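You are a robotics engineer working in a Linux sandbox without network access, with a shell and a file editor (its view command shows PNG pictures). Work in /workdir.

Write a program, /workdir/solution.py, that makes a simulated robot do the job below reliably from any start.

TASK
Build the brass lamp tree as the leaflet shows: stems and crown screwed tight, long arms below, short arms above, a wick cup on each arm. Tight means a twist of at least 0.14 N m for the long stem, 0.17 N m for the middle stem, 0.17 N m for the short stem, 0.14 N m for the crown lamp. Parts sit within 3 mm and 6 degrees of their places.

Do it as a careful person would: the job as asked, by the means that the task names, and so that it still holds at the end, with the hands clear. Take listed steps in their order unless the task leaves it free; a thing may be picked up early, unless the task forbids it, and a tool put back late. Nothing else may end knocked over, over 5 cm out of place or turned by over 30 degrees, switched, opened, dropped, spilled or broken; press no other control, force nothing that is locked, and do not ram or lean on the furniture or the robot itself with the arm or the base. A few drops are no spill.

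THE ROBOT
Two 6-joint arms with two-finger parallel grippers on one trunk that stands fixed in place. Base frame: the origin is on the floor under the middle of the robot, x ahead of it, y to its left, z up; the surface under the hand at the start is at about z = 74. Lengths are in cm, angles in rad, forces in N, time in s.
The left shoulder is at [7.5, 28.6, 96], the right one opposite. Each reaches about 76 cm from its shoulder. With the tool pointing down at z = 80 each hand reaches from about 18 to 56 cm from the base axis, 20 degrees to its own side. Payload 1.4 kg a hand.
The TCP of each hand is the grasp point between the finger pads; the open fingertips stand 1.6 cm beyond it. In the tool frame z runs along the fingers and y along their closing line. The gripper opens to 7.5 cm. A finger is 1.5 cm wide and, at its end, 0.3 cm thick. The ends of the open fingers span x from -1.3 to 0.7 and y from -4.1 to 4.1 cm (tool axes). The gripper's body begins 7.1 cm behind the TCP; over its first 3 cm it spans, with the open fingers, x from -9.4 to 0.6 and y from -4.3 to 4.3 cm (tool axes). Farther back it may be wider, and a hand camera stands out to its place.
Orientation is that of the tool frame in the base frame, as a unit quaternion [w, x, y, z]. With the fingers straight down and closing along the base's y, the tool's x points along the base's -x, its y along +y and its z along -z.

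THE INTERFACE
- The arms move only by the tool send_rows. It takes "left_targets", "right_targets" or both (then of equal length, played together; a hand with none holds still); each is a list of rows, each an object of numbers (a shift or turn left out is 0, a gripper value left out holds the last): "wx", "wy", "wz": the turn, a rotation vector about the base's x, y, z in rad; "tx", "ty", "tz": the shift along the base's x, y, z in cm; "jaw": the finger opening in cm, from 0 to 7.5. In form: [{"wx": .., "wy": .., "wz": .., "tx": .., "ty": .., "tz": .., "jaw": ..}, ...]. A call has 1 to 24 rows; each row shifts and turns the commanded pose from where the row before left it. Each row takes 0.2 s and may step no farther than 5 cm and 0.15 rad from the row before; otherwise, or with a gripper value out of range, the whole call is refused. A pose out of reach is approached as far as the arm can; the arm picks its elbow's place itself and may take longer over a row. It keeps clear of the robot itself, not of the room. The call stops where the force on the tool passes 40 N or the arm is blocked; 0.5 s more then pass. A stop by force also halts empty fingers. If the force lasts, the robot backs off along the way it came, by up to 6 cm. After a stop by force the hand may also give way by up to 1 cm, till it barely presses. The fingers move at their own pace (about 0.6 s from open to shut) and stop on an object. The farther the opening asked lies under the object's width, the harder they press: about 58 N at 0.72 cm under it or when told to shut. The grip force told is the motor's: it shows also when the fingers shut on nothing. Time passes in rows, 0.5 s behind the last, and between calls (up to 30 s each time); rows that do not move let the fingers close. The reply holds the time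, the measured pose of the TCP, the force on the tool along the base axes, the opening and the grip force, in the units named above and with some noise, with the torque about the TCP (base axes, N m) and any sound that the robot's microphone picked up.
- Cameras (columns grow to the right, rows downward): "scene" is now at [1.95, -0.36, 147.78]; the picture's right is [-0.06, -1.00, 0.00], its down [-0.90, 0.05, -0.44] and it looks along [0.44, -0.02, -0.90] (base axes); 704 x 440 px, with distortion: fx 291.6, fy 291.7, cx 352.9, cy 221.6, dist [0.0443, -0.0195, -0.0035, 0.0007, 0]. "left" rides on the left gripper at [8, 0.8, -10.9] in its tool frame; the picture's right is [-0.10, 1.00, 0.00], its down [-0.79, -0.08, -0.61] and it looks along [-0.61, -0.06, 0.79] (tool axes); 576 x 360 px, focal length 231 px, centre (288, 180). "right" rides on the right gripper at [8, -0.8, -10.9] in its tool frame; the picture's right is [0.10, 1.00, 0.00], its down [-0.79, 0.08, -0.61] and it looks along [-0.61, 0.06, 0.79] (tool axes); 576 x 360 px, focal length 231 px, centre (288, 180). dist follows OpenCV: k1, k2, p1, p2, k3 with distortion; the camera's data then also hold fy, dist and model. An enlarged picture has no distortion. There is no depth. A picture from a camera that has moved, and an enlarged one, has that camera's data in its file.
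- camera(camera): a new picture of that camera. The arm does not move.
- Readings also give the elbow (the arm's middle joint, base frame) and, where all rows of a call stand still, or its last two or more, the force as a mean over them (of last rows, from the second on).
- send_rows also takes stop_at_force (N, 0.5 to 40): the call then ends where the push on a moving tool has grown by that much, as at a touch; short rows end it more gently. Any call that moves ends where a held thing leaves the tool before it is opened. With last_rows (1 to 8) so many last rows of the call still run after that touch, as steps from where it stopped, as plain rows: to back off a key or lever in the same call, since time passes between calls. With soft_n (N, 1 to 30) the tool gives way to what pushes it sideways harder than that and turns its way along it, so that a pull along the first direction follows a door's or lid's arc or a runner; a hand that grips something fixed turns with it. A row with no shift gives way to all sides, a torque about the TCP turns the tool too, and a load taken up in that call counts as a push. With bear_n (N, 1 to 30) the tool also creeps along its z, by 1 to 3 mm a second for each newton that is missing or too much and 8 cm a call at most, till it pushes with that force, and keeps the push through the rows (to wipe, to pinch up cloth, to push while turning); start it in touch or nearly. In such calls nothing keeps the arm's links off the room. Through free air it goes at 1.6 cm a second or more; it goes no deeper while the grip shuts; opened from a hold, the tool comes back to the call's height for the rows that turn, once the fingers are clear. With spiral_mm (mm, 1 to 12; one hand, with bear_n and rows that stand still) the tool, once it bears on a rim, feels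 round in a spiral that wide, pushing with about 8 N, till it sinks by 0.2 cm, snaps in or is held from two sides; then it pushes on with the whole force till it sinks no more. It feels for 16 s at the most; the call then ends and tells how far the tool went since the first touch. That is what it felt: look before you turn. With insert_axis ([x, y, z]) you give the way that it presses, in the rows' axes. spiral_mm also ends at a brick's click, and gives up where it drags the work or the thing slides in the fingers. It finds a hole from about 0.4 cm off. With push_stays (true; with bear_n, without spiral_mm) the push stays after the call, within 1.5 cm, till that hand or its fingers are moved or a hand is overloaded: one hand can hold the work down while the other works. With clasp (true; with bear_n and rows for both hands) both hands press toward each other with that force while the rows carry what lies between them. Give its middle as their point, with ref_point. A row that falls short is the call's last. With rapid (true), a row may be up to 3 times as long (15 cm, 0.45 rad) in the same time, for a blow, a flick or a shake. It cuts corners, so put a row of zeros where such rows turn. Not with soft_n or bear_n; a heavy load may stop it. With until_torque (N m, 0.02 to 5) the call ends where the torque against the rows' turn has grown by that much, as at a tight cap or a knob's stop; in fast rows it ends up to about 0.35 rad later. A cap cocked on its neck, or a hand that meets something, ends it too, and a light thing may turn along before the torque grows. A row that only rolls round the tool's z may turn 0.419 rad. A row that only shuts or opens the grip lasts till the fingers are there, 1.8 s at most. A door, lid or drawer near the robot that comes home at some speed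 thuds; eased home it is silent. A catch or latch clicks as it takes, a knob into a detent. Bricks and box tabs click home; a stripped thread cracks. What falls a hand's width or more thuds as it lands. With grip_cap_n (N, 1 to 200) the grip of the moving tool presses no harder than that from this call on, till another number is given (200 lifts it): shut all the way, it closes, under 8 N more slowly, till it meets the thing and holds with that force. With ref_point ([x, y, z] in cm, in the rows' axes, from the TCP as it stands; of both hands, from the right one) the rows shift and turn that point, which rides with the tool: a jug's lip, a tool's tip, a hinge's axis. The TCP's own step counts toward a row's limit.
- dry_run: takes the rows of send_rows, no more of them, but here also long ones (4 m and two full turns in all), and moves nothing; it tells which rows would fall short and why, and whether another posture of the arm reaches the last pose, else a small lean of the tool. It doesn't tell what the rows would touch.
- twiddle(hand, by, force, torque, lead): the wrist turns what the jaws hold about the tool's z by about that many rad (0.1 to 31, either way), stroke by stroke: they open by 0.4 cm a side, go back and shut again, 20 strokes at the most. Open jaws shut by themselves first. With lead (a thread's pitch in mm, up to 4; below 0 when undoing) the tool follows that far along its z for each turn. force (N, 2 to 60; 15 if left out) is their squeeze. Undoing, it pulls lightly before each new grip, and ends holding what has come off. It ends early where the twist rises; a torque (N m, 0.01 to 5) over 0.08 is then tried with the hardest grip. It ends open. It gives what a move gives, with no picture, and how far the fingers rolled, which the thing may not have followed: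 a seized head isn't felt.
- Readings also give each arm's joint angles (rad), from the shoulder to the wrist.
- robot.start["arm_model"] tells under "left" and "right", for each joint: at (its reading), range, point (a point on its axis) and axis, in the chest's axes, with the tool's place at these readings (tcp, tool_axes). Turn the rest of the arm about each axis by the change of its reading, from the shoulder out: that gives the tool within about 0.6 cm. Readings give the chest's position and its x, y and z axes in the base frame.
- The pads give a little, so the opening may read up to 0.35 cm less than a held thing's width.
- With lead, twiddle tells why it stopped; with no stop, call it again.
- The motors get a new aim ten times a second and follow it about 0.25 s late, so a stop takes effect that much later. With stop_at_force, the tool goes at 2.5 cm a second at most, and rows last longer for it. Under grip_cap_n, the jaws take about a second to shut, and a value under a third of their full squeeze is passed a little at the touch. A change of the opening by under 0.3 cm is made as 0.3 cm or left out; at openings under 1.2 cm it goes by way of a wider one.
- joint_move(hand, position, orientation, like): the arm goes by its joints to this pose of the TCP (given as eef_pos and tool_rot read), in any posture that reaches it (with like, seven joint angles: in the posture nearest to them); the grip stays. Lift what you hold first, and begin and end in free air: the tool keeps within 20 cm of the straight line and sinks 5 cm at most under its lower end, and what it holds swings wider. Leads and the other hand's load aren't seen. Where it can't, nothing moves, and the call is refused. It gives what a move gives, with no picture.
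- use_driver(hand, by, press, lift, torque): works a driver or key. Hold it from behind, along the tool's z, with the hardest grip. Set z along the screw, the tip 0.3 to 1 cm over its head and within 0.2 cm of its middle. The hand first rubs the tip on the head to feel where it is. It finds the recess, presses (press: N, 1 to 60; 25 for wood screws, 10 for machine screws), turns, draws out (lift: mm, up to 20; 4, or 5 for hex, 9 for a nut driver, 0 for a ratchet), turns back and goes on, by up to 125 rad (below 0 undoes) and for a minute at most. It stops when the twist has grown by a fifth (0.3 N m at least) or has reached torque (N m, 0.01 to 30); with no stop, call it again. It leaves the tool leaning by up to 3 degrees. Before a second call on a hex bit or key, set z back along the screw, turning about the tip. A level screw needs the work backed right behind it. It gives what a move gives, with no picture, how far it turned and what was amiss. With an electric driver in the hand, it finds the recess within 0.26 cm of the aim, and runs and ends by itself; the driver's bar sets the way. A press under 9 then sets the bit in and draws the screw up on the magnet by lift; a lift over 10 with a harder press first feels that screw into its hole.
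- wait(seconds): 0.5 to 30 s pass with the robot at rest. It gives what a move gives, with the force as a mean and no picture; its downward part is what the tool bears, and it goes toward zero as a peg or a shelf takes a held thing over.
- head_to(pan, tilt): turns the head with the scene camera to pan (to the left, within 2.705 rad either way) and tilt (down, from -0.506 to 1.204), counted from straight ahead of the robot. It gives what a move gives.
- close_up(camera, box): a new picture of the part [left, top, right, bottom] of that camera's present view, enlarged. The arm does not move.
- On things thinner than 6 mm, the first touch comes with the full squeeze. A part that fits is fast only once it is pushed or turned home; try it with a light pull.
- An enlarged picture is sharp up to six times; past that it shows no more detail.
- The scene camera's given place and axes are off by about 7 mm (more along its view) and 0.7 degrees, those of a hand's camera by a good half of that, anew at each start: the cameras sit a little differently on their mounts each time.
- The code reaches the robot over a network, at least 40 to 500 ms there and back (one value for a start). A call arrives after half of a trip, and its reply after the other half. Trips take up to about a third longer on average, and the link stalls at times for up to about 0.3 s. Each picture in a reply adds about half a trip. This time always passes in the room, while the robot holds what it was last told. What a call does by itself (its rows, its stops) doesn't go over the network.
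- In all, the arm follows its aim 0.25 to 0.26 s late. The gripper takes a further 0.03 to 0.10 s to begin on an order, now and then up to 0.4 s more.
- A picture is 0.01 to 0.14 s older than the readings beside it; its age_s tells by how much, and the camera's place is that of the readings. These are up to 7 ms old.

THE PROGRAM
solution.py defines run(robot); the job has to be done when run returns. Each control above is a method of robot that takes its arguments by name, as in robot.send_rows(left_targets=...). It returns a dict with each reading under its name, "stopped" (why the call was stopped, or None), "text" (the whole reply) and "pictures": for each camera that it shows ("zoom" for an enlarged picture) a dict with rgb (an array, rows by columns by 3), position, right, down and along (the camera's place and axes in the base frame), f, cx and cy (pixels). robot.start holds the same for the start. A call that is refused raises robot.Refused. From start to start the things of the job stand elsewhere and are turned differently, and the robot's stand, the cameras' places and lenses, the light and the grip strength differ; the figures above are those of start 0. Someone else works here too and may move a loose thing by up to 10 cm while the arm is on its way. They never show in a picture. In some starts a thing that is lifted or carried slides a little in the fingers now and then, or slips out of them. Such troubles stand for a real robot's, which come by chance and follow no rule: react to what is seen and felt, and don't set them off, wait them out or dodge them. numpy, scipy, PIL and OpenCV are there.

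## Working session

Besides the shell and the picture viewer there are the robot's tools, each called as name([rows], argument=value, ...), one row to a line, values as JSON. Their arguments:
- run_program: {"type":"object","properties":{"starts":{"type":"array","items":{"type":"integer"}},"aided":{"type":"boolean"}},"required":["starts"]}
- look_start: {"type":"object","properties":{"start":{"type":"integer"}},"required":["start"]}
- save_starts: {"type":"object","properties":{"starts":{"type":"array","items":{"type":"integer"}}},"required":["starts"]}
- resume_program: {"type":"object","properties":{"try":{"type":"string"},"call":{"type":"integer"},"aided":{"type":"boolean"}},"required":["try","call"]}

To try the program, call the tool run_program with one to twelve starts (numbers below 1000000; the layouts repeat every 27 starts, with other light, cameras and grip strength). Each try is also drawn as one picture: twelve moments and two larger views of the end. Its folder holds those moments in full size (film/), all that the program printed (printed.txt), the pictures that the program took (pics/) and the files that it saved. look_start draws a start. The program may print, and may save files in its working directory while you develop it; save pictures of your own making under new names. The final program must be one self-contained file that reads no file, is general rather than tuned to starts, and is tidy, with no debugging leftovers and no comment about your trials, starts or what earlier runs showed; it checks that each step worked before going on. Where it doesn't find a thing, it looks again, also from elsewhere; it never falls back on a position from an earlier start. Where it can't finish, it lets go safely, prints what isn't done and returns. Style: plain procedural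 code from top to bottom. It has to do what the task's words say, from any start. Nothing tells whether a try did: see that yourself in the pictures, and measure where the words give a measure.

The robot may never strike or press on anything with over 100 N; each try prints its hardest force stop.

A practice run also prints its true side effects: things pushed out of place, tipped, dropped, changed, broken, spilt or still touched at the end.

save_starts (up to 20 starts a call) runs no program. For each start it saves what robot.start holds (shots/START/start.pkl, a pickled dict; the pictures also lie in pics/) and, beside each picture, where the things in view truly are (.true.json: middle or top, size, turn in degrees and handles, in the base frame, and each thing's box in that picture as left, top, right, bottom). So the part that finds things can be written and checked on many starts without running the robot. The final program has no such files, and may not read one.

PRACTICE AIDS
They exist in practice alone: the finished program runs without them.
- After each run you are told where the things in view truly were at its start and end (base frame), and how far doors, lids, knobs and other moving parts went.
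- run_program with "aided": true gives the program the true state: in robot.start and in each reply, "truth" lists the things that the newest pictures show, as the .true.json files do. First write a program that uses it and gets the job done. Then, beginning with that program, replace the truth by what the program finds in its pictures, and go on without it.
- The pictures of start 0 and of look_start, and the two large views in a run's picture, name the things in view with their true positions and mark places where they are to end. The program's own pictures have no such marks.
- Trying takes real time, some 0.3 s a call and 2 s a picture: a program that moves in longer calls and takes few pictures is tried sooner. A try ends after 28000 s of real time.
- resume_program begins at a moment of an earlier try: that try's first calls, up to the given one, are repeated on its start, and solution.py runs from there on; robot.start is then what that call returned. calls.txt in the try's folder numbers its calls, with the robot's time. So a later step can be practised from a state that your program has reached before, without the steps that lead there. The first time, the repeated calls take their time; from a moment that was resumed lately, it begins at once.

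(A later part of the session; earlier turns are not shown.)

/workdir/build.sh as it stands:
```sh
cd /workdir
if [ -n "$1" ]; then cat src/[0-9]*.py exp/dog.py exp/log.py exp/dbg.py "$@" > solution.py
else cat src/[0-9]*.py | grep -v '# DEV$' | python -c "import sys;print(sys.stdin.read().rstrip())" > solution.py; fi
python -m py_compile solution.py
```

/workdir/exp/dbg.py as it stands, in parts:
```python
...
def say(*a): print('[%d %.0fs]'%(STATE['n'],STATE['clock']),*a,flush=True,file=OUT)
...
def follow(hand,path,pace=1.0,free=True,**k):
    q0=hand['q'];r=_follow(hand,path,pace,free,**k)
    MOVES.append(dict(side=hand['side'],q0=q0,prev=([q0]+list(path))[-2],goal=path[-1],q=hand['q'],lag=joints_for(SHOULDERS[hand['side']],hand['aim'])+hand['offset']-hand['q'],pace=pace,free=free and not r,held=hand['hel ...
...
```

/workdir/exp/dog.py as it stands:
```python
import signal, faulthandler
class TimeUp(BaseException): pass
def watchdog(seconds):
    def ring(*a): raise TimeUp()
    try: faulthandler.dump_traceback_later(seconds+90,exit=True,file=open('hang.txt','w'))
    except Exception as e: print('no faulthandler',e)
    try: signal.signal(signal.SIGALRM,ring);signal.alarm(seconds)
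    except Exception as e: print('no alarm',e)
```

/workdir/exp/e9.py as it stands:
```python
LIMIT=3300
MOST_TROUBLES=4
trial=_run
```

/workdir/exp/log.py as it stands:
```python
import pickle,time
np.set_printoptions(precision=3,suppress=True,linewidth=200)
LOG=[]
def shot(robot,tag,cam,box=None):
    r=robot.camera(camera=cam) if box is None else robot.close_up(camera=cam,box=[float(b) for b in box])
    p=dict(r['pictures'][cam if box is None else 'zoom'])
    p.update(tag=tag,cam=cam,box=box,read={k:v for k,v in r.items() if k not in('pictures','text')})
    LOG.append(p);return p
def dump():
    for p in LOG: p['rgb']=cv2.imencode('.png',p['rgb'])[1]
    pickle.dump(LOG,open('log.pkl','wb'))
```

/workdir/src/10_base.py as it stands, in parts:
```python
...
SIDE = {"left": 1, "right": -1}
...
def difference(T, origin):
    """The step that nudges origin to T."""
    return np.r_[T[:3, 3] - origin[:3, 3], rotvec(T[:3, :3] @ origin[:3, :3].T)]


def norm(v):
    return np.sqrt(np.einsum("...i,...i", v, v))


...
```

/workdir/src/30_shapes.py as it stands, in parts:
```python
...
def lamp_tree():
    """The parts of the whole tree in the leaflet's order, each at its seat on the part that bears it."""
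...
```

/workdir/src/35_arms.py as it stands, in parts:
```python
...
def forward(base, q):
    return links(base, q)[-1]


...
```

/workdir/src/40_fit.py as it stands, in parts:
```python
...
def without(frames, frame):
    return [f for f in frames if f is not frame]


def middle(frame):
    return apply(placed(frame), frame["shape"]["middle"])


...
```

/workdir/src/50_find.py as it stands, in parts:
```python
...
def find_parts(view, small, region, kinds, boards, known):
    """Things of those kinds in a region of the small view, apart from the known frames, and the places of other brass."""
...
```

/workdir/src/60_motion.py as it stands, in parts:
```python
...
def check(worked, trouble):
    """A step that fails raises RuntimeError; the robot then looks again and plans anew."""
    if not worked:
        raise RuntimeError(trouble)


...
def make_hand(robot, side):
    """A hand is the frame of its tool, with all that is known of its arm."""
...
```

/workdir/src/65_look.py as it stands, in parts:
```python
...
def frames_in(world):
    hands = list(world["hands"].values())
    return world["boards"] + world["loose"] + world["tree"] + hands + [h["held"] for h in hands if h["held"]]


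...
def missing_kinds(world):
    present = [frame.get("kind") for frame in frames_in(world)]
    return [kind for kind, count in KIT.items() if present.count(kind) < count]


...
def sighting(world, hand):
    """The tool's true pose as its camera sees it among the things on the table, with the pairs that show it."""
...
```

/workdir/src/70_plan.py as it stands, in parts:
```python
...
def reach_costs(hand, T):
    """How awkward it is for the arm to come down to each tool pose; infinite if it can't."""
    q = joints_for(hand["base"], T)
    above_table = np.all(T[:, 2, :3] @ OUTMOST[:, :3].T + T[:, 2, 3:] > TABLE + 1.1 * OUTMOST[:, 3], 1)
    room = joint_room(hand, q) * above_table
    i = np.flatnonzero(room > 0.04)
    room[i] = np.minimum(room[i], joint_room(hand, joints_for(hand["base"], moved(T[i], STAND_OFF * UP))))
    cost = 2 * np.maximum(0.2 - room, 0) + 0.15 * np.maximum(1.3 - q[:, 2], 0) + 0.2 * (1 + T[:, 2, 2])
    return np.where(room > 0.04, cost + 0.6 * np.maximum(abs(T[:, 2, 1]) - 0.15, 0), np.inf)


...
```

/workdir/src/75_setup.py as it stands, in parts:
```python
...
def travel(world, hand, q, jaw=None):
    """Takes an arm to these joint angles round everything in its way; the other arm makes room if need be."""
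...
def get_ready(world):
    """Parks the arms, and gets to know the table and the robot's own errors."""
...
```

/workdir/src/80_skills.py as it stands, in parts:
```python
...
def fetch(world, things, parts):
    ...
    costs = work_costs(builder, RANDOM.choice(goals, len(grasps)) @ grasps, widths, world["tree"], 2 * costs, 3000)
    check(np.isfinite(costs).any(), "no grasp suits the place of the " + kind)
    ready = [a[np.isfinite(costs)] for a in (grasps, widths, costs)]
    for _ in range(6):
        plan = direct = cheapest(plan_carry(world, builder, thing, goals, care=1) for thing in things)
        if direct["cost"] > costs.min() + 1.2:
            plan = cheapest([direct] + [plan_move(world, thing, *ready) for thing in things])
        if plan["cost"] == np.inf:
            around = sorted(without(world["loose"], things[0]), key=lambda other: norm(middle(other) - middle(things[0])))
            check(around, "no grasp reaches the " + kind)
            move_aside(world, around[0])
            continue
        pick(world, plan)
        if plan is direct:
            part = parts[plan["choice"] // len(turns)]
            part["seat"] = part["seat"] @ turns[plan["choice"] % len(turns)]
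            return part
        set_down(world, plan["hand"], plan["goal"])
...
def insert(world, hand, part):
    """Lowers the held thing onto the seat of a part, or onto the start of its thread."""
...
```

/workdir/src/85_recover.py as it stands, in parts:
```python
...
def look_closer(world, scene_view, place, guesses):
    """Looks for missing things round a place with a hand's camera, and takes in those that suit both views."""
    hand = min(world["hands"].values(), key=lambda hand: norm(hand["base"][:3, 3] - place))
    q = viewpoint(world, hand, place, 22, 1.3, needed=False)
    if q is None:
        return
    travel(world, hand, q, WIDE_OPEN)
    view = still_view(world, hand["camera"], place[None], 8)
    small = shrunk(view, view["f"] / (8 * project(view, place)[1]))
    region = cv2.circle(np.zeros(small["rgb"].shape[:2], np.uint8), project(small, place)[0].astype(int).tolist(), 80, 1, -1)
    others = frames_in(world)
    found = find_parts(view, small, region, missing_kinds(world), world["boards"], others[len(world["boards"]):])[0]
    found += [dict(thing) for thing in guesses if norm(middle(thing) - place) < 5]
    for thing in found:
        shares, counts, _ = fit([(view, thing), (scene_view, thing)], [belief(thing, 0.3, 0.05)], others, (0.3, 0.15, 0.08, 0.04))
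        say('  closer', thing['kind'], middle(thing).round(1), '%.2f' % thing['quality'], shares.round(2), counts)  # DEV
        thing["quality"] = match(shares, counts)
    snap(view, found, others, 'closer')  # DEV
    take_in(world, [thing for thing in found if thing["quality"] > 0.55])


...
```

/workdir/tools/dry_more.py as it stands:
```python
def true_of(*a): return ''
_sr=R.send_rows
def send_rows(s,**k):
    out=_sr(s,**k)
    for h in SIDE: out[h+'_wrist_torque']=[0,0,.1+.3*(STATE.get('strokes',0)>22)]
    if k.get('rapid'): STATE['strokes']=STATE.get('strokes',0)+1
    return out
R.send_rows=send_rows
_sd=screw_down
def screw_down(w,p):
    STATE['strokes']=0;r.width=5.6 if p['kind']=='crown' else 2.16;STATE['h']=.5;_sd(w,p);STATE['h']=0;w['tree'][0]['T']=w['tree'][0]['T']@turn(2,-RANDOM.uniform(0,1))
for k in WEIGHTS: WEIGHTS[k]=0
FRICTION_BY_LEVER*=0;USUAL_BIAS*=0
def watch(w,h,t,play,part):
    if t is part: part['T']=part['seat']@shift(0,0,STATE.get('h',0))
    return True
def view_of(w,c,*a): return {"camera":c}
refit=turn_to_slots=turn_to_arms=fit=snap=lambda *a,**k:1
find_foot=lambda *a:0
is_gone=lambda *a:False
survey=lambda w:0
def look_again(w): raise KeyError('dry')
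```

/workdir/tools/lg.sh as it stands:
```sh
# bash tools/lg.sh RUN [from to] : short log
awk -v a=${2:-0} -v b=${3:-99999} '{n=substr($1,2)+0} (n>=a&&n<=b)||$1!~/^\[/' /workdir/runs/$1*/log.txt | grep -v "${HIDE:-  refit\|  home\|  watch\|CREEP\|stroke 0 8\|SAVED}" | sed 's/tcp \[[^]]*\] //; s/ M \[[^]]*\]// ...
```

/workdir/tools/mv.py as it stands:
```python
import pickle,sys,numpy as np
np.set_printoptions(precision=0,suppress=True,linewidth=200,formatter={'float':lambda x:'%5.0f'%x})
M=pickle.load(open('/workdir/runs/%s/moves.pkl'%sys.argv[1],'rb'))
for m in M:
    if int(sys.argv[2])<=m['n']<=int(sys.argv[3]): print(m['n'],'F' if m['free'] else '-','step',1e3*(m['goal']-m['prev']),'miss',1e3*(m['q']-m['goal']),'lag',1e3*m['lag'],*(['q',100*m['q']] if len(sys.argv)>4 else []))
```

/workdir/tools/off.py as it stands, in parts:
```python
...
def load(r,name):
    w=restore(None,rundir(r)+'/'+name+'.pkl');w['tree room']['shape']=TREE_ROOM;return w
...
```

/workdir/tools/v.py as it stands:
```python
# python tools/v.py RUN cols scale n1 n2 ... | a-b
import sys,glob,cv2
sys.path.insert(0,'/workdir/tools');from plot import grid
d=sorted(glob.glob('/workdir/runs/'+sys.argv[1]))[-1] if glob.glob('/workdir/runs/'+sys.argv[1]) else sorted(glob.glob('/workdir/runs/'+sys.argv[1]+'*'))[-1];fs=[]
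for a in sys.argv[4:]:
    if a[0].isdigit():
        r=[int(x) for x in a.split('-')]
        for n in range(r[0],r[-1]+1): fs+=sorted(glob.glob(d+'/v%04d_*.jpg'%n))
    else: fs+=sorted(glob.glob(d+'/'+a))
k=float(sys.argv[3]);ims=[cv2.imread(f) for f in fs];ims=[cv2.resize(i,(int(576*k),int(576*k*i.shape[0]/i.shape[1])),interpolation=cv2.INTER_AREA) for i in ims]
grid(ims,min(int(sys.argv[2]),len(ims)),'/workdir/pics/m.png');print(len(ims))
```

View /workdir/pics/m.png

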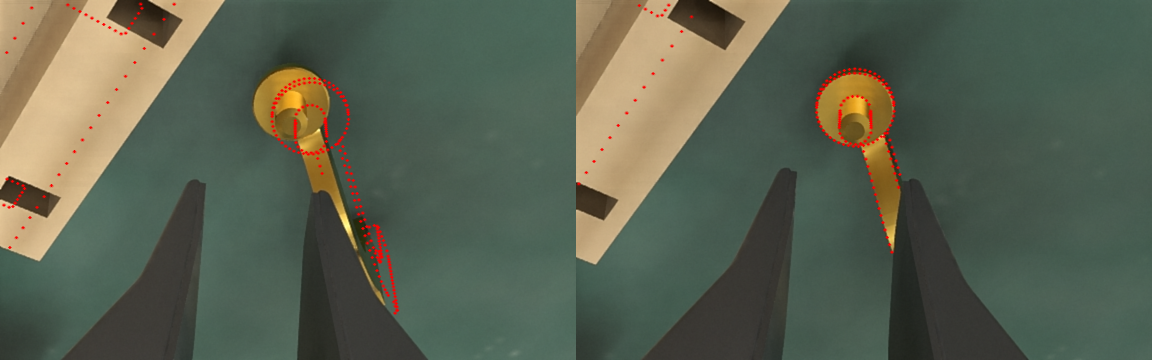

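```bash
cd /workdir && cat > exp/e10.py <<'E'
LIMIT=700
def trial(robot):
    world = {"robot": robot, "hands": {side: make_hand(robot, side) for side in SIDE}, "parts": lamp_tree(),
             "boards": [], "loose": [], "tree": [], "fixtures": [], "in work": None, "free twists": [0.08]}
    get_ready(world);h=world['hands']['right'];D=[]
    def see(tag):
        t=sighting(world,h)
        if t:
            d=difference(t['T'],h['T']);D.append((t['read'],t['T'],t['covariance']));say(tag,h['q'].round(2),'pitch %.2f'%h['q'][1:4].sum(),(10*d[:3]).round(1),(1e3*d[3:]).round(0),h['reply']['right_contact_force'])
        else: say(tag,'none')
    def at(el,pitch,z=82,roll=.77,yaw=-.05):
        best=min((abs(forward(h['base'],q)[2,3]-z),list(q)) for q in [np.array([-.27,s,el,pitch-s-el,yaw,roll]) for s in np.arange(0,1.6,.005)]);return np.array(best[1])
    travel(world,h,at(1.3,2.95))
    for el in (1.3,1.1,.9,.75,.65,.55,.47,.4,.55,.75): follow(h,[at(el,2.95)]);see('el')
    for p in (3.2,3.1,3.05,3.0,2.95,2.9,2.85,2.8,2.7,2.8,2.9,2.95,3.0,3.1): follow(h,[at(1.0,p)]);see('pitch')
    for r in (0,.4,.8,1.2,1.6): follow(h,[at(1.0,2.95,roll=r)]);see('roll')
    for y in (-.2,-.1,-.05,0,.05,.1,.2,.3): follow(h,[at(1.0,2.95,yaw=y)]);see('yaw')
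    pickle.dump((D,h['errors']),open('D.pkl','wb'))
E
bash build.sh exp/e10.py
```

```text
(no output)
```

run_program(starts=[10])

```text
start 10: the program ran to its end; ended at 164 s after 117 calls; force stops 0; side effects: none; picture: runs/027_start10/film.png
truly, at the start (base frame, cm): lamp foot middle [41.1, -6.6, 76.4], turned 169.0 degrees; four-slot hub middle [38.6, -26.7, 74.9], turned 7.0 degrees; long lamp arm middle [63.4, -24.4, 75.4], turned -9.0 degrees; wick cup middle [52.9, -6.4, 75.4], turned 75.0 degrees; long lamp arm middle [46.1, -24.5, 74.9], turned -115.0 degrees; wick cup middle [65.5, -9.4, 75.4], turned 163.0 degrees; long lamp arm middle [37.2, -48.4, 75.4], turned -42.0 degrees; wick cup middle [37.4, -34.5, 75.4], turned 163.0 degrees; three-slot hub middle [33.6, 11.9, 74.9], turned -136.0 degrees; short lamp arm middle [61.1, -19.5, 75.2], turned 164.0 degrees; wick cup middle [29.9, -22.4, 75.4], turned 122.0 degrees; short lamp arm middle [62.1, -34.2, 75.2], turned 160.0 degrees; wick cup middle [28.4, -3.5, 75.4], turned -18.0 degrees; short lamp arm middle [61.8, -43.7, 75.2], turned 147.0 degrees; wick cup middle [28.1, -40.3, 75.4], turned -90.0 degrees; long stem middle [46.4, 2.6, 75.3], turned -147.0 degrees
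truly, at the end (base frame, cm): lamp foot middle [41.1, -6.6, 76.4], turned 169.0 degrees; four-slot hub middle [38.6, -26.7, 74.9], turned 7.0 degrees; long lamp arm middle [63.4, -24.4, 75.4], turned -9.0 degrees; wick cup middle [52.9, -6.4, 75.4], turned 75.0 degrees; long lamp arm middle [46.1, -24.5, 74.9], turned -115.0 degrees; wick cup middle [65.5, -9.4, 75.4], turned 163.0 degrees; long lamp arm middle [37.2, -48.4, 75.4], turned -42.0 degrees; wick cup middle [37.4, -34.5, 75.4], turned 163.0 degrees; long lamp arm middle [46.6, -42.4, 75.7], turned -171.0 degrees; wick cup middle [57.0, -53.9, 75.4], turned -127.0 degrees; three-slot hub middle [33.6, 11.9, 74.9], turned -136.0 degrees; short lamp arm middle [61.1, -19.5, 75.2], turned 164.0 degrees; wick cup middle [29.9, -22.4, 75.4], turned 122.0 degrees; short lamp arm middle [62.1, -34.2, 75.2], turned 160.0 degrees; wick cup middle [28.4, -3.5, 75.4], turned -18.0 degrees; short lamp arm middle [61.8, -43.7, 75.2], turned 147.0 degrees
```

```bash
cd /workdir && bash tools/lg.sh 027_start10
```

```text
[45 80s] el [-0.27 0.82 1.31 0.8 -0.05 0.77] pitch 2.93 [-1.8 0.6 -0.7] [-4. 3. -3.] [4.0, 0.2, -2.9]
[47 83s] el [-0.27 0.93 1.12 0.91 -0.05 0.77] pitch 2.96 [-1.6 0.4 1.4] [ 2. -0. -5.] [-11.0, 3.4, -1.1]
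[49 85s] el [-0.27 1.05 0.89 1.01 -0.05 0.78] pitch 2.95 [-2. 0.3 1. ] [-6. 1. -2.] [-9.7, 3.5, 0.3]
[51 87s] el [-0.27 1.12 0.75 1.08 -0.05 0.77] pitch 2.95 [-4.5 1.1 0.5] [-7. -2. -4.] [-14.3, 4.4, -0.5]
[53 89s] el [-0.27 1.17 0.66 1.12 -0.05 0.77] pitch 2.95 [-3.6 0.6 0.2] [-10. 38. 6.] [-13.9, 4.6, -0.7]
[55 91s] el [-0.27 1.23 0.53 1.18 -0.05 0.77] pitch 2.95 [-8.1 1.5 -2. ] [ 0. 38. 5.] [-11.5, 3.8, -0.7]
[57 94s] el [-0.27 1.24 0.52 1.19 -0.05 0.77] pitch 2.95 [-7.9 -1.3 -1.4] [-17. 39. -2.] [-11.4, 3.2, -1.0]
[59 96s] el [-0.27 1.3 0.42 1.25 -0.05 0.77] pitch 2.97 [-13.2 2.2 -4.2] [-10. -17. -1.] [-9.0, 3.2, 0.5]
[61 98s] el [-0.27 1.21 0.58 1.15 -0.05 0.77] pitch 2.94 [-6.6 -2.8 -3. ] [ 6. 39. 5.] [12.0, -3.2, 0.2]
[63 100s] el [-0.27 1.14 0.73 1.09 -0.05 0.77] pitch 2.96 [-6.1 1.2 -2.6] [-10. -20. -3.] [13.3, -2.4, -0.1]
[65 102s] pitch [-0.27 1.01 0.97 1.23 -0.05 0.77] pitch 3.21 [-2.1 -2.2 -1.6] [-1. -7. -2.] [10.6, -2.4, -0.8]
[67 105s] pitch [-0.27 1. 0.99 1.11 -0.05 0.77] pitch 3.10 [-2.4 0.7 -1.2] [ 2. -3. 1.] [10.0, -2.4, -1.0]
[69 107s] pitch [-0.27 0.99 1.01 1.05 -0.05 0.77] pitch 3.05 [-2.9 -1.5 -1. ] [-2. 0. -7.] [10.3, -2.3, -0.7]
[71 109s] pitch [-0.27 1. 0.98 1.01 -0.05 0.77] pitch 2.99 [-1.2 0.3 0.9] [ 0. -1. -2.] [-11.7, 4.1, -0.8]
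[73 111s] pitch [-0.27 0.99 1. 0.96 -0.05 0.77] pitch 2.96 [-3.1 -1.8 -1.1] [-2. 2. -6.] [9.8, -2.8, 0.7]
[75 113s] pitch [-0.27 1.01 0.97 0.91 -0.05 0.77] pitch 2.90 [-1.8 0.4 1.6] [-8. -1. -3.] [-12.0, 3.3, -1.2]
[77 115s] pitch [-0.27 1. 1. 0.85 -0.05 0.77] pitch 2.85 [-3. -1.7 -1.8] [-4. 1. -9.] [12.9, -2.6, -1.0]
[79 118s] pitch [-0.27 1.01 1.03 0.79 -0.05 0.77] pitch 2.83 [-0.9 0.2 1.4] [ 1. 0. -5.] [-7.1, 2.4, 2.0]
[81 120s] pitch none
[83 122s] pitch none
[85 124s] pitch [-0.27 1.01 1. 0.92 -0.05 0.77] pitch 2.93 [-2.3 -1.3 1.7] [-5. -1. -6.] [-4.5, 1.1, 1.4]
[87 126s] pitch [-0.27 0.99 1. 0.96 -0.05 0.77] pitch 2.94 [-2.7 -1.3 -0.7] [ 1. 2. -7.] [9.5, -2.8, -1.2]
[89 128s] pitch [-0.27 0.99 1. 1.01 -0.05 0.77] pitch 3.00 [-2.3 -0.9 1.3] [-3. -2. -6.] [2.0, 0.0, 2.6]
[91 131s] pitch [-0.27 0.99 1.01 1.11 -0.05 0.77] pitch 3.10 [-2.8 -2.1 -1.4] [ 0. -4. -4.] [11.0, -3.3, -1.5]
[93 134s] roll [-0.27 0.99 0.99 0.97 -0.05 0.01] pitch 2.95 [-2. -1.4 1. ] [-0. -4. -3.] [-12.3, 3.5, 0.4]
[95 136s] roll [-0.27 0.99 1.01 0.95 -0.05 0.39] pitch 2.95 [-3.2 -1.7 -1. ] [-8. -5. -5.] [8.0, -2.1, -0.5]
[97 139s] roll [-0.27 0.99 0.99 0.96 -0.05 0.8 ] pitch 2.95 [-1.6 -0.4 1.4] [ 1. -0. -5.] [-10.6, 3.0, -0.6]
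[99 142s] roll [-0.27 1. 1. 0.95 -0.05 1.2 ] pitch 2.95 [-1. -1.6 1.2] [-1. 2. -9.] [-3.8, 0.5, 2.0]
[101 144s] roll [-0.27 1.01 1. 0.95 -0.05 1.6 ] pitch 2.95 [-1.1 -0.8 2.1] [ 1. -8. -5.] [-5.7, 1.4, 1.2]
[103 148s] yaw [-0.27 0.99 1.01 0.96 -0.2 0.77] pitch 2.96 [-3.3 -1.5 -1.6] [ 2. -15. -1.] [8.1, -2.1, -1.4]
[105 150s] yaw [-0.27 0.99 1. 0.95 -0.1 0.76] pitch 2.94 [-3.3 -1. -1.6] [ 1. -5. -2.] [3.1, -0.7, -2.9]
[107 152s] yaw [-0.27 0.99 1. 0.96 -0.05 0.77] pitch 2.95 [-2.3 -2.2 1. ] [-2. -1. -7.] [-9.1, 2.1, -0.2]
[109 154s] yaw [-0.27 0.99 1. 0.95 -0. 0.77] pitch 2.94 [-2. -1.2 1.4] [-6. 0. -7.] [-10.3, 2.0, -0.1]
[111 156s] yaw [-0.27 1. 1. 0.95 0.05 0.77] pitch 2.95 [-1.7 -1. 1.3] [-13. 2. -10.] [-6.8, 1.8, 1.5]
[113 159s] yaw [-0.27 1.01 0.99 0.95 0.1 0.77] pitch 2.94 [-1.7 -0.9 1.1] [-13. 1. -8.] [-12.3, 3.0, -0.7]
[115 161s] yaw [-0.27 1.02 0.99 0.95 0.2 0.77] pitch 2.96 [-1.6 -0.8 1.4] [-4. -1. -7.] [-2.6, 0.9, 2.8]
[117 163s] yaw [-0.27 1.02 1.01 0.91 0.29 0.77] pitch 2.95 [-1.8 -1.9 1. ] [-7. -3. -8.] [1.0, -0.9, 2.6]
[117 163s] cpu 17
```

```bash
cd /workdir && cat > /tmp/a.py <<'E'
exec(open('/workdir/tools/off.py').read())
w=load('026_start10','t700');h=w['hands']['right'];print(h['q'],h['T'][:3,3],h['jaw'],h['held']['T']);print(h['reply']['text'][:700])
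E
python /tmp/a.py; python tools/mv.py 026_start10 690 702 q;  python tools/mv.py 026_start10 668 682 q; sed -n '697,702p' runs/026_start10/calls.txt; python tools/v.py 026_start10 3 0.7 681 683 688 692 698 582
```

```text
[ 0.073  0.746  1.377  1.208 -0.267 -0.791] [ 44.889 -34.737  86.245] 0.0 [[-0.96   0.01   0.28   1.728]
 [ 0.005  1.    -0.019  0.037]
 [-0.28  -0.016 -0.96   2.881]
 [ 0.     0.     0.     1.   ]]
clock: 1256.7
left_eef_pos: [7.54, 58.84, 105.2]
left_tool_rot: [0.105, -0.674, 0.723, 0.107]
left_contact_force: [-0.7, -0.1, -1.0]
left_wrist_torque: [0.0, -0.03, -0.01]
left_gripper_width: 7.5
left_grip_force: 0.0
left_joint angles: [-1.51, -0.01, 0.0, 1.539, 1.312, 1.58, -0.012]
left_elbow: [6.1, 31.7, 122.4]
right_eef_pos: [44.43, -34.88, 86.24]
right_tool_rot: [-0.108, -0.43, 0.89, -0.107]
right_contact_force: [-0.5, -0.1, -0.6]
right_wrist_torque: [-0.01, -0.03, 0.02]
right_gripper_width: 0.0
right_grip_force: 39.5
right_joint angles: [0.072, 0.735, 0.0, 1.374, 1.159, 1.848, -0.812]
right_elbow: [25.59, -28.59, 115.6]
right joints allow a turn about the tool's z of: [2.967, -1.222]
ch
691 F step [    5    15    16   -19     0     0] miss [   -6     2    -3    -4    -0    -1] lag [   13    19    15   -14    -0     3] q [  -26    96   127   127   -21   -52]
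693 F step [    3    27     8   -30    -1     1] miss [    5     1    -2    -1    -4     5] lag [    9    18    16   -14   -12     9] q [  -25   102   129   120   -21   -51]
694 F step [   -6     2     0     0     4    -4] miss [   -2     2     1    -2     5     1] lag [   -5    16    -1     4    11   -14] q [  -26   102   129   120   -20   -51]
695 F step [    0    -3     0     0    -2     0] miss [    1     1    -1     2     0     0] lag [    2   -30     1     0   -15    -2] q [  -25   102   129   120   -21   -51]
697 F step [    0   -31   -16    47     0     0] miss [    2    10    -7     8    -0    -1] lag [    1   -42   -10    16    -4    -1] q [  -25    97   126   130   -21   -51]
699 - step [ 1209  -271  -925   153  1401  1723] miss [   11    -5    -7    10    -7     7] lag [   -4   -15   -16    12    16     9] q [  151    -1   154   131    -1     1]
669 - step [ -171   641  -958   241  -253   369] miss [   -2    15     2   -16    18     5] lag [   -2    23   -30    24   -16    14] q [   12   108    88    88    -7    27]
671 F step [    0     5     0     7   -13     0] miss [    3    -1    -5    -3    10     0] lag [    2    31    -2    11   -12     5] q [   13   109    87    89    -7    27]
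672 F step [   -4     0     8     0    -7     0] miss [    0    -0     9   -11     6     0] lag [   -4    -4     5    -3   -16     5] q [   12   109    89    88    -8    27]
674 F step [   -1    18    15   -32    -2    -1] miss [    1     2     7   -29    -2     0] lag [   -5    29     0    -8   -16    -9] q [   12   112    93    78    -8    27]
675 F step [    0     0    -6    27     0     0] miss [    0    -5     8   -13     4     1] lag [    1    -1   -40    33     1     4] q [   12   112    93    80    -8    27]
676 F step [    0     0     0     8    -6     0] miss [    1     0    -1    13    -2     1] lag [    0    -5   -21    17   -14     5] q [   12   112    93    82    -8    27]
677 F step [    0     0     0   -13     0     0] miss [   -0     0    -1   -11     3    -1] lag [    1    -6   -21    -3     3     6] q [   12   112    93    79    -8    27]
678 F step [    0     0     0    12    -3     0] miss [   -0    -0     0    -0     1     1] lag [    2    -5   -22    23   -15     5] q [   12   112    93    81    -8    27]
680 F step [   -0   -16   -39    55     0    -0] miss [    0     5   -27    10     0     0] lag [    1   -47   -17    12     5     5] q [   12   109    83    92    -8    27]
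682 - step [  -59    13   258  -257    16   -59] miss [   -4    10    -7     1     8     2] lag [   -4     1    15   -17    10   -12] q [  -51    33   216    39    26   -77]
697 1247.5 s send_rows
698 1247.8 s close_up
699 1253.9 s send_rows
700 1256.7 s send_rows
701 1258.0 s wait
702 1259.6 s send_rows
15
```

View /workdir/pics/m.png

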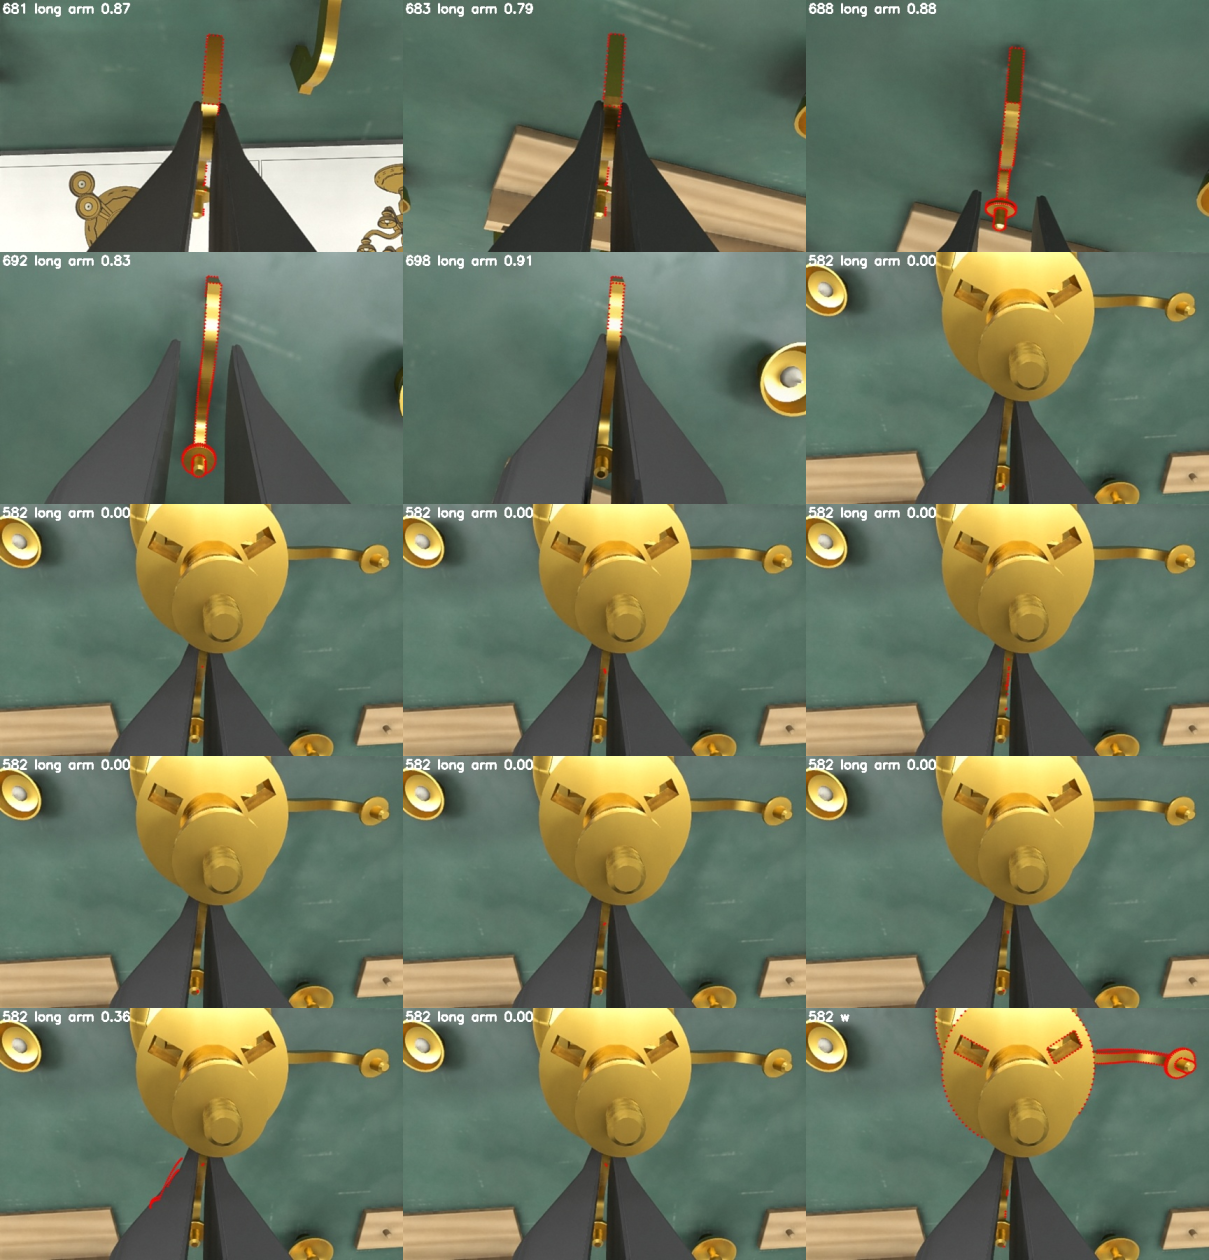

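```bash
cd /workdir && sed -n 110,244p src/40_fit.py; grep -n "def settle" -A22 src/50_find.py
```

```text
    for k in range(level + 1):
        if k not in levels:
            levels[k] = cv2.pyrDown(levels[k - 1]) if k else cv2.GaussianBlur(view["rgb"], (0, 0), 0.6)
    where = (pixels / 2 ** level).astype(np.float32)
    return cv2.remap(levels[level], where, None, cv2.INTER_LINEAR, borderMode=cv2.BORDER_REPLICATE).astype(np.float32)


def yellowness(rgb):
    """About 0.7 on brass, 0.35 on wood and 0 on the table, the leaflet and the robot."""
    warm = (rgb[..., 0] + rgb[..., 1]) / 2
    return (warm - rgb[..., 2]) / (warm + 6)


def contrast(a, b):
    change = a - b
    grey = (change[..., 0] + change[..., 1] + change[..., 2]) / 3
    brightness = (a[..., 1] + b[..., 1]) / 2
    return np.sqrt((grey ** 2 + 1.5 * norm(change - grey[..., None]) ** 2) * 100 / (brightness + 20))


def edge_strength(inner, outer, beyond, along, is_rim):
    """0 to 1: how much colours look like the sides of an edge; a rim is yellow within, but not beyond."""
    strength = np.maximum(contrast(inner, outer) - 0.8 * along - 1.5, 0)
    fall = np.clip((yellowness(inner) - yellowness(outer)) / 0.2 + 0.4, 0, 1)
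    plain = np.clip((0.55 - yellowness(beyond)) / 0.15, 0, 1)
    return strength / (strength + 8) * np.where(is_rim, 0.2 + 0.8 * fall * plain, np.float32(0.75))


def edge_candidates(view, pixels, normals, is_rim, spread):
    """Offsets along each normal at which the picture has an edge, and those edges' strengths."""
    step = max(1.0, spread / 2.5)
    offsets = np.arange(-9, 10) * step
    line = pixels[:, None] + offsets[:, None] * normals[:, None]
    sideways = (normals[:, ::-1] * [step, -step])[:, None]
    one, two = colours_at(view, line + sideways, step), colours_at(view, line - sideways, step)
    colour = (one + two + colours_at(view, line, step)) / 3
    slope = norm(colour[:, 2:] - colour[:, :-2])
    before, here, after = slope[:, :-2], slope[:, 1:-1], slope[:, 2:]
    along = contrast(one, two)[:, 2:-2]
    strength = edge_strength(colour[:, 1:-3], colour[:, 3:-1], colour[:, 4:], along, is_rim[:, None])
    strength *= (here >= before) & (here > after)
    fine = np.clip(0.5 * (after - before) / np.maximum(2 * here - before - after, 1e-6), -0.5, 0.5)
    best = np.argsort(-strength, 1)[:, :4]
    return np.take_along_axis(offsets[2:-2] + fine * step, best, 1), np.take_along_axis(strength, best, 1)


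def belief(frame, shift_sigma, turn_sigma):
    """A frame set free for fitting, with how far it may lie from its present pose (parent's axes)."""
    return frame, frame["T"].copy(), np.diag(1 / np.r_[np.ones(3) * shift_sigma, np.ones(3) * turn_sigma] ** 2)


def fit(pairs, beliefs, others=(), spreads=(0.2, 0.1, 0.05, 0.02)):
    """Moves the freed frames until the shapes lie on the pictures' edges.

    pairs are (view, frame); spreads are the search widths in cm, pass by pass. Returns for each pair the
    share of its visible contour that met an edge and the number of its points, and the poses' covariance.
    """
    index = {id(frame): 6 * k for k, (frame, _, _) in enumerate(beliefs)}
    size = 6 * len(beliefs)
    for spread in spreads:
        terms = []
        for k, (view, frame) in enumerate(pairs):
            edges = visible_edges(view, frame, others)
            if len(edges[0]) >= 6:
                _, pixels, normals, gain = edge_geometry(view, frame, edges)
                width = max(0.8, spread * np.median(norm(gain)))
                is_rim = against_background(view, frame, edges, pixels, normals, others)
                terms.append((k, edges, pixels, width, *edge_candidates(view, pixels, normals, is_rim, width)))
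        shares, counts = np.zeros(len(pairs)), np.zeros(len(pairs))
        for narrowing in (1.0, 0.8, 0.6):
            hessian, gradient = np.zeros((size, size)), np.zeros(size)
            for frame, expected, information in beliefs:
                part = slice(index[id(frame)], index[id(frame)] + 6)
                hessian[part, part] += information
                gradient[part] += information @ difference(expected, frame["T"])
            for k, edges, first_pixels, width, offsets, strengths in terms:
                view, frame = pairs[k]
                points, pixels, normals, gain = edge_geometry(view, frame, edges)
                errors = offsets - np.sum((pixels - first_pixels) * normals, 1)[:, None]
                odds = strengths ** 2 * np.exp(-0.5 * (errors / max(width * narrowing, 0.7)) ** 2)
                total = odds.sum(1)
                trust = total / (total + 0.03)
                shares[k], counts[k] = trust.mean(), len(trust)
                error = (odds * errors).sum(1) / (total + 1e-9)
                scale = np.median(norm(gain))
                weight = trust / max(width * 0.7, 1.0, 0.035 * scale) ** 2 / max(1, len(trust) / 120)
                blocks, columns = [], []
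                moving, watching = lineage(frame), lineage(view["camera"])
                for sign, chain, shared in ((1, moving, watching), (-1, watching, moving)):
                    for link in chain:
                        if id(link) in index and not any(link is s for s in shared):
                            axes = np.eye(3) if link.get("parent") is None else placed(link["parent"])[:3, :3]
                            lever = np.cross(points - placed(link)[:3, 3], gain)
                            blocks += [sign * gain @ axes, sign * lever @ axes]
                            columns += range(index[id(link)], index[id(link)] + 6)
                if blocks:
                    J = np.hstack(blocks)
                    rim = weight * (norm(edges[2]) > 0)  # a silhouette may look a little too wide all round
                    weighted = J.T * weight - np.outer(J.T @ rim, rim) / (rim.sum() + (0.02 * scale) ** -2)
                    hessian[np.ix_(columns, columns)] += weighted @ J
                    gradient[columns] += weighted @ error
            step = np.linalg.solve(hessian, gradient)
            for frame, _, _ in beliefs:
                frame["T"] = nudged(frame["T"], step[index[id(frame)]:][:6])
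    return shares, counts, np.linalg.inv(hessian)


def likely_shifts(view, frames, others, reach, count=2):
    """Shifts in the room, across the line of sight and within reach, that bring the frames onto edges."""
    found = [(frame, visible_edges(view, frame, others, 150)) for frame in frames]
    found = [(frame, edges, *edge_geometry(view, frame, edges)) for frame, edges in found if len(edges[0]) >= 6]
    if not found:
        return [np.zeros(3)]
    points, pixels, normals = (np.vstack([f[k] for f in found]) for k in (2, 3, 4))
    is_rim = np.concatenate([against_background(view, *f[:2], *f[3:5], others) for f in found])
    scale = view["f"] / np.median(project(view, points)[1])
    step = max(1.0, scale * max(0.07, reach / 22))
    span = int(reach * scale / step) + 1
    corner = pixels.min(0) - (span + 2) * step
    cells = np.round((pixels - corner) / step).astype(int)
    grid = corner + step * np.dstack(np.meshgrid(*(np.arange(n + span + 3) for n in cells.max(0))))
    sector = np.round(np.arctan2(normals[:, 1], normals[:, 0]) / (np.pi / 6)).astype(int) % 12
    around = [colours_at(view, grid + step * np.array([np.cos(a), np.sin(a)]), step) for a in np.arange(12) * np.pi / 6]
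    score = np.zeros((2 * span + 1, 2 * span + 1), np.float32)
    for k in np.unique(sector):
        along = contrast(around[(k + 3) % 12], around[k - 3])
        both = edge_strength(around[k - 6], around[k], around[k], along, np.array([False, True])[:, None, None])
        for (u, v), rim in zip(cells[sector == k], is_rim[sector == k]):
            score += both[int(rim), v - span:v + span + 1, u - span:u + span + 1]
    score = cv2.GaussianBlur(score, (0, 0), 0.7)
    peaks = np.argwhere((score == cv2.dilate(score, np.ones((5, 5)))) & (score >= 0.75 * score.max()))
    peaks = sorted(peaks, key=lambda p: -score[p[0], p[1]])[:count]
    return [placed(view["camera"])[:3, :2] @ (p[::-1] - span) * step / scale for p in peaks]


64:def settle(view, thing, boards):
65-    """Slides a thing along the line of sight until it rests on the table or a board."""
66-    sight = placed(view["camera"])[:3, 3] - middle(thing)
67-    points = apply(thing["T"], skin(thing["shape"]))
68-    lifts = (TABLE - points[:, 2].min() + np.arange(0, 3.3, 0.05))[:, None] * sight / sight[2]
69-    tried = points + lifts[:, None]
70-    clear = np.mean(tried[..., 2] < floor_under(tried, boards) - 0.06, 1) < 0.01
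71-    thing["T"] = moved(thing["T"], lifts[np.argmax(clear)])
72-
73-
74-def near_board(point, boards, reach):
75-    return any(shape_distance(b["shape"], apply(inverse(b["T"]), point)) < reach for b in boards)
76-
77-
78-def find_boards(view, small, wood):
79-    boards = []
80-    for pixels in blobs(opened(wood, 5), 1500)[:4]:
81-        (x, y), size, angle = cv2.minAreaRect(on_level(small, pixels[::3], TABLE + 1.2)[:, :2].astype(np.float32))
82-        kind = "rack" if max(size) > 22 else "peg board"
83-        if 11 < max(size) < 36 and min(size) > 3.5 and all(b["kind"] != kind for b in boards):
84-            yaw = wrap(np.radians(angle) + (np.pi / 2 if size[0] > size[1] else 0), np.pi)
85-            tries = []
86-            for extra in (-0.04, 0, 0.04, np.pi):
```

```bash
cd /workdir && cat tools/ed.py tools/dryall.sh; sed -n 30,80p tools/dry.py
```

```text
import glob
def sub(a,b,count=1):
    hits=[p for p in sorted(glob.glob('/workdir/src/*.py')) if a in open(p).read()]
    assert len(hits)==1 and (count!=1 or open(hits[0]).read().count(a)==1),(hits,a)
    s=open(hits[0]).read();open(hits[0],'w').write(s.replace(a,b))
def fn(name,text):
    "replace the top-level function of that name by text"
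    import re
    hits=[p for p in sorted(glob.glob('/workdir/src/*.py')) if '\ndef %s('%name in open(p).read()];assert len(hits)==1,(name,hits)
    s=open(hits[0]).read();i=s.index('\ndef %s('%name)+1;m=re.search(r'\n\n\n(?=\S|$)',s[i:]);j=i+m.end()
    open(hits[0],'w').write(s[:i]+(text.strip('\n')+'\n\n\n' if text else '')+s[j:])
cd /workdir
(timeout 550 python tools/dry.py $(seq 0 2 25) > /tmp/d0.txt 2>&1 & timeout 550 python tools/dry.py $(seq 1 2 25) > /tmp/d1.txt 2>&1; wait)
cat /tmp/d0.txt /tmp/d1.txt | awk '/=== layout/{n=$3;p=0;e="";t=""} /SITE/{s=$0;sub(/.*SITE /,"",s);sub(/cost.*/,"",s)} /PICK/{p++; if($NF>2.2)t=t" "$5 substr($6,1,1) "=" $NF} /TROUBLE/{e=$0} /Error/{if(e=="")e=$0} /NOPATH/{t=t" np"$NF} /cpu/{print n,s,"picks",p,$2,$4,t,e}' | sort -n
_pick=pick
def pick(w,p): r.width=p["width"];return _pick(w,p)
_say=say;OUT=sys.stdout
def say(*a):
    if not str(a[0]).startswith('  '): _say(*a)
def save(*a): pass
if os.path.exists('/workdir/tools/dry_more.py'): exec(open('/workdir/tools/dry_more.py').read())
for n in sys.argv[1:]:
    lay=LAY[int(n)];r=R();STATE['n']=0;print('=== layout',n);run(r)
```

```bash
cd /workdir && python - <<'E'
import sys;sys.path.insert(0,'tools');from ed import *
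sub("""    cost = 2 * np.maximum(0.2 - room, 0) + 0.15 * np.maximum(1.3 - q[:, 2], 0) + 0.2 * (1 + T[:, 2, 2])""",
"""    cost = 2 * np.maximum(0.2 - room, 0) + np.interp(q[:, 2], (0.3, 1, 1.3), (4, 0.05, 0)) + 0.2 * (1 + T[:, 2, 2])""")
sub("""    others = frames_in(world)
    found = find_parts(view, small, region, missing_kinds(world), world["boards"], others[len(world["boards"]):])[0]""",
"""    others = world["boards"] + world["loose"] + world["tree"]
    found = find_parts(view, small, region, missing_kinds(world), world["boards"], frames_in(world)[len(world["boards"]):])[0]""")
sub("""            around = sorted(without(world["loose"], things[0]), key=lambda other: norm(middle(other) - middle(things[0])))
            check(around, "no grasp reaches the " + kind)""","""            around = sorted(without(world["loose"], things[0]), key=lambda other: norm(middle(other) - middle(things[0])))
            check(around and norm(middle(around[0]) - middle(things[0])) < 14, "no grasp reaches the " + kind)""")
E
bash build.sh exp/e9.py; timeout 500 python tools/dry.py 12 | cut -c1-130 | tail -50;  python - <<'E'
import pickle,numpy as np
L=pickle.load(open('/workdir/cache/layouts','rb'))[12]
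for k in('boards','loose'):
    for a,b in L[k]: print(a,b[:3,3].round(1),b[:3,0].round(2),b[:3,2].round(2))
print(L['edge'])
E
```

```text
[233 691s] SET DOWN [41.4  3.7 74. ] up 1.00
[239 706s] PICK the short stem right [41.5  3.7 76.3] up 1.00 w 2.16 lean 16 cost 0.02
[251 747s] INSERT short stem lean 16
[254 753s]   over [ 0.2 -0.   5.5] [ -7. -16.  -0.] tcp [ 39.48 -34.13  99.28] jaw 2.16 F [0.2, -0.5, 0.1] M [0, 0, 0.4]
[255 756s]   down [-0.5  0.1 -7. ] [ 8. 21.  0.] tcp [ 39.59 -34.16  98.03] jaw 2.16 F [0.2, -0.5, 0.1] M [0, 0, 0.4]
[256 757s]   pushed [-0.   0.1 -8. ] [-0.  0. -0.] tcp [ 39.54 -34.14  97.92] jaw 2.16 F [0.2, -0.5, 0.1] M [0, 0, 0.4]
[258 761s] SEAT short stem [0. 0. 0.] [0. 0. 0.]
[260 771s] SEAT short stem [0. 0. 5.] [0. 0. 0.]
[291 882s] HUB four-slot hub yaw -84.8 
[291 882s] HUB three-slot hub yaw 80.2 
[291 882s] SEAT short stem [0. 0. 0.] [0. 0. 0.]
[291 882s] PICK the long arm right [ 57.5 -25.1  74.7] up 0.33 w 0.88 lean 16 cost 5.13
[296 897s] SET DOWN [51.8  0.4 74.3] up 0.00
[301 910s] PICK the long arm right [48.8  2.8 74.5] up -0.00 w 0.57 lean 40 cost 1.30
[306 923s] INSERT long arm lean 50
[308 930s] NOPATH 1
[311 938s]   over [-2.  -0.9  5.7] [  9. -14.  -7.] tcp [ 30.65 -33.51  90.7 ] jaw 0.57 F [0.2, -0.5, 0.1] M [0, 0, 0.4]
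[312 941s]   down [ 2.7  1.1 -6.8] [-15.  31.  -7.] tcp [ 30.4  -33.65  89.76] jaw 0.57 F [0.2, -0.5, 0.1] M [0, 0, 0.4]
[313 944s]   pushed [  0.    0.  -21.2] [ 0.  0. -0.] tcp [ 30.51 -33.63  88.11] jaw 0.57 F [0.2, -0.5, 0.1] M [0, 0, 0.4]
[315 948s] SEAT long arm [0. 0. 0.] [0. 0. 0.]
[315 948s] PICK the long arm right [ 50.2 -46.9  75.4] up 0.99 w 0.50 lean 15 cost 0.06
[323 972s] INSERT long arm lean 9
[327 984s]   over [ 0.2 -1.7  5.6] [  4. -18.   0.] tcp [ 39.42 -30.    90.64] jaw 0.50 F [0.2, -0.5, 0.1] M [0, 0, 0.4]
[328 986s]   down [-0.3  2.3 -6.9] [-5. 22. -0.] tcp [ 39.19 -30.05  89.38] jaw 0.50 F [0.2, -0.5, 0.1] M [0, 0, 0.4]
[329 988s]   pushed [ -0.1   0.  -21.2] [ 0.  0. -0.] tcp [ 39.33 -30.03  87.96] jaw 0.50 F [0.2, -0.5, 0.1] M [0, 0, 0.4]
[331 992s] SEAT long arm [0. 0. 0.] [0. 0. 0.]
[331 992s] PICK the long arm right [ 74.4 -30.4  75.4] up 0.99 w 0.50 lean 58 cost 2.63
[335 1004s] SET DOWN [ 48.3 -48.4  75.8] up 0.99
[340 1016s] PICK the long arm right [ 51.4 -46.2  75.4] up 0.99 w 0.50 lean 1 cost 0.32
[345 1027s] INSERT long arm lean 7
[348 1034s]   over [0.5 1.5 5.6] [ -5. -16.  -0.] tcp [ 40.1 -37.6  90.7] jaw 0.50 F [0.2, -0.5, 0.1] M [0, 0, 0.4]
[349 1037s]   down [-0.9 -2.  -6.9] [ 6. 21.  0.] tcp [ 39.89 -37.53  89.42] jaw 0.50 F [0.2, -0.5, 0.1] M [0, 0, 0.4]
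[350 1039s]   pushed [ -0.2   0.1 -21.2] [ 0. -0.  0.] tcp [ 40.02 -37.57  88.02] jaw 0.50 F [0.2, -0.5, 0.1] M [0, 0, 0.4]
[352 1043s] SEAT long arm [0. 0. 0.] [0. 0. 0.]
Trouble: no grasp reaches the long arm
[352 1043s] TROUBLE no grasp reaches the long arm
Traceback (most recent call last):
  File "/workdir/solution.py", line 2314, in run
    try: trial(Spy(robot))
         ~~~~~^^^^^^^^^^^^
  File "/workdir/solution.py", line 2228, in run
    job(world)
    ~~~^^^^^^^
  File "/workdir/solution.py", line 2208, in build_tree
    look_again(world)
    ~~~~~~~~~~^^^^^^^
  File "<string>", line 22, in look_again
KeyError: 'dry'
KeyError('dry')
[352 1043s] cpu 11
rack [ 63.3 -17.6  74. ] [ 1.    0.02 -0.  ] [0. 0. 1.]
peg board [61.6 37.  74. ] [-0.98 -0.18  0.  ] [0. 0. 1.]
foot [58.9 16.3 74. ] [ 1.   -0.04 -0.  ] [0. 0. 1.]
three-slot hub [41.5 33.7 74. ] [ 0.86 -0.52  0.  ] [0. 0. 1.]
crown [44.2 44.6 74. ] [ 0.97  0.22 -0.  ] [0. 0. 1.]
four-slot hub [50.9  4.  74. ] [ 0.87 -0.49 -0.  ] [0. 0. 1.]
long stem [50.4 36.5 75.5] [-0.02 -0.01 -1.  ] [ 0.82  0.57 -0.02]
cup [ 37.7 -12.3  74. ] [ 1.   -0.09  0.  ] [-0.  0.  1.]
cup [ 39.1 -18.9  74. ] [ 1. -0. -0.] [0. 0. 1.]
cup [43.6 13.  74. ] [ 1.   -0.09 -0.  ] [0. 0. 1.]
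cup [45.6 -6.7 74. ] [ 1.    0.09 -0.  ] [0. 0. 1.]
cup [ 48.2 -26.3  74. ] [0.99 0.12 0.  ] [-0.  0.  1.]
cup [ 49.1 -13.8  74. ] [1.   0.08 0.  ] [-0.  0.  1.]
long arm [ 58.5 -21.4  74.9] [-0.27 -0.96 -0.05] [ 0.9  -0.27  0.33]
middle stem [71.7 38.1 75.5] [-0.03  0.07 -1.  ] [ 0.33 -0.94 -0.07]
short stem [51.3 47.5 75. ] [-0.02  0.03 -1.  ] [-0.53  0.85  0.04]
cup [ 74.4 -18.8  74. ] [ 1.   -0.08  0.  ] [-0.  0.  1.]
short arm [ 42.5 -29.7  75.8] [-0.19 -0.95 -0.26] [-0.05 -0.26  0.97]
long arm [ 68.8 -30.9  75.7] [-0.16 -0.98 -0.09] [-0.02 -0.09  1.  ]
long arm [75.4  2.6 75.7] [-0.74 -0.67 -0.09] [-0.08 -0.05  1.  ]
short arm [ 54.7 -36.6  75.8] [ 0.89  0.37 -0.28] [0.25 0.11 0.96]
short arm [56.  -7.7 75.8] [-0.9   0.34 -0.26] [-0.24  0.11  0.97]
long arm [ 71.2 -28.3  75.8] [ 0.83 -0.55 -0.1 ] [ 0.09 -0.06  0.99]
[[ 81.46542055 -16.66483808  74.        ]
 [ 78.50690356  25.2206278   74.        ]]
```

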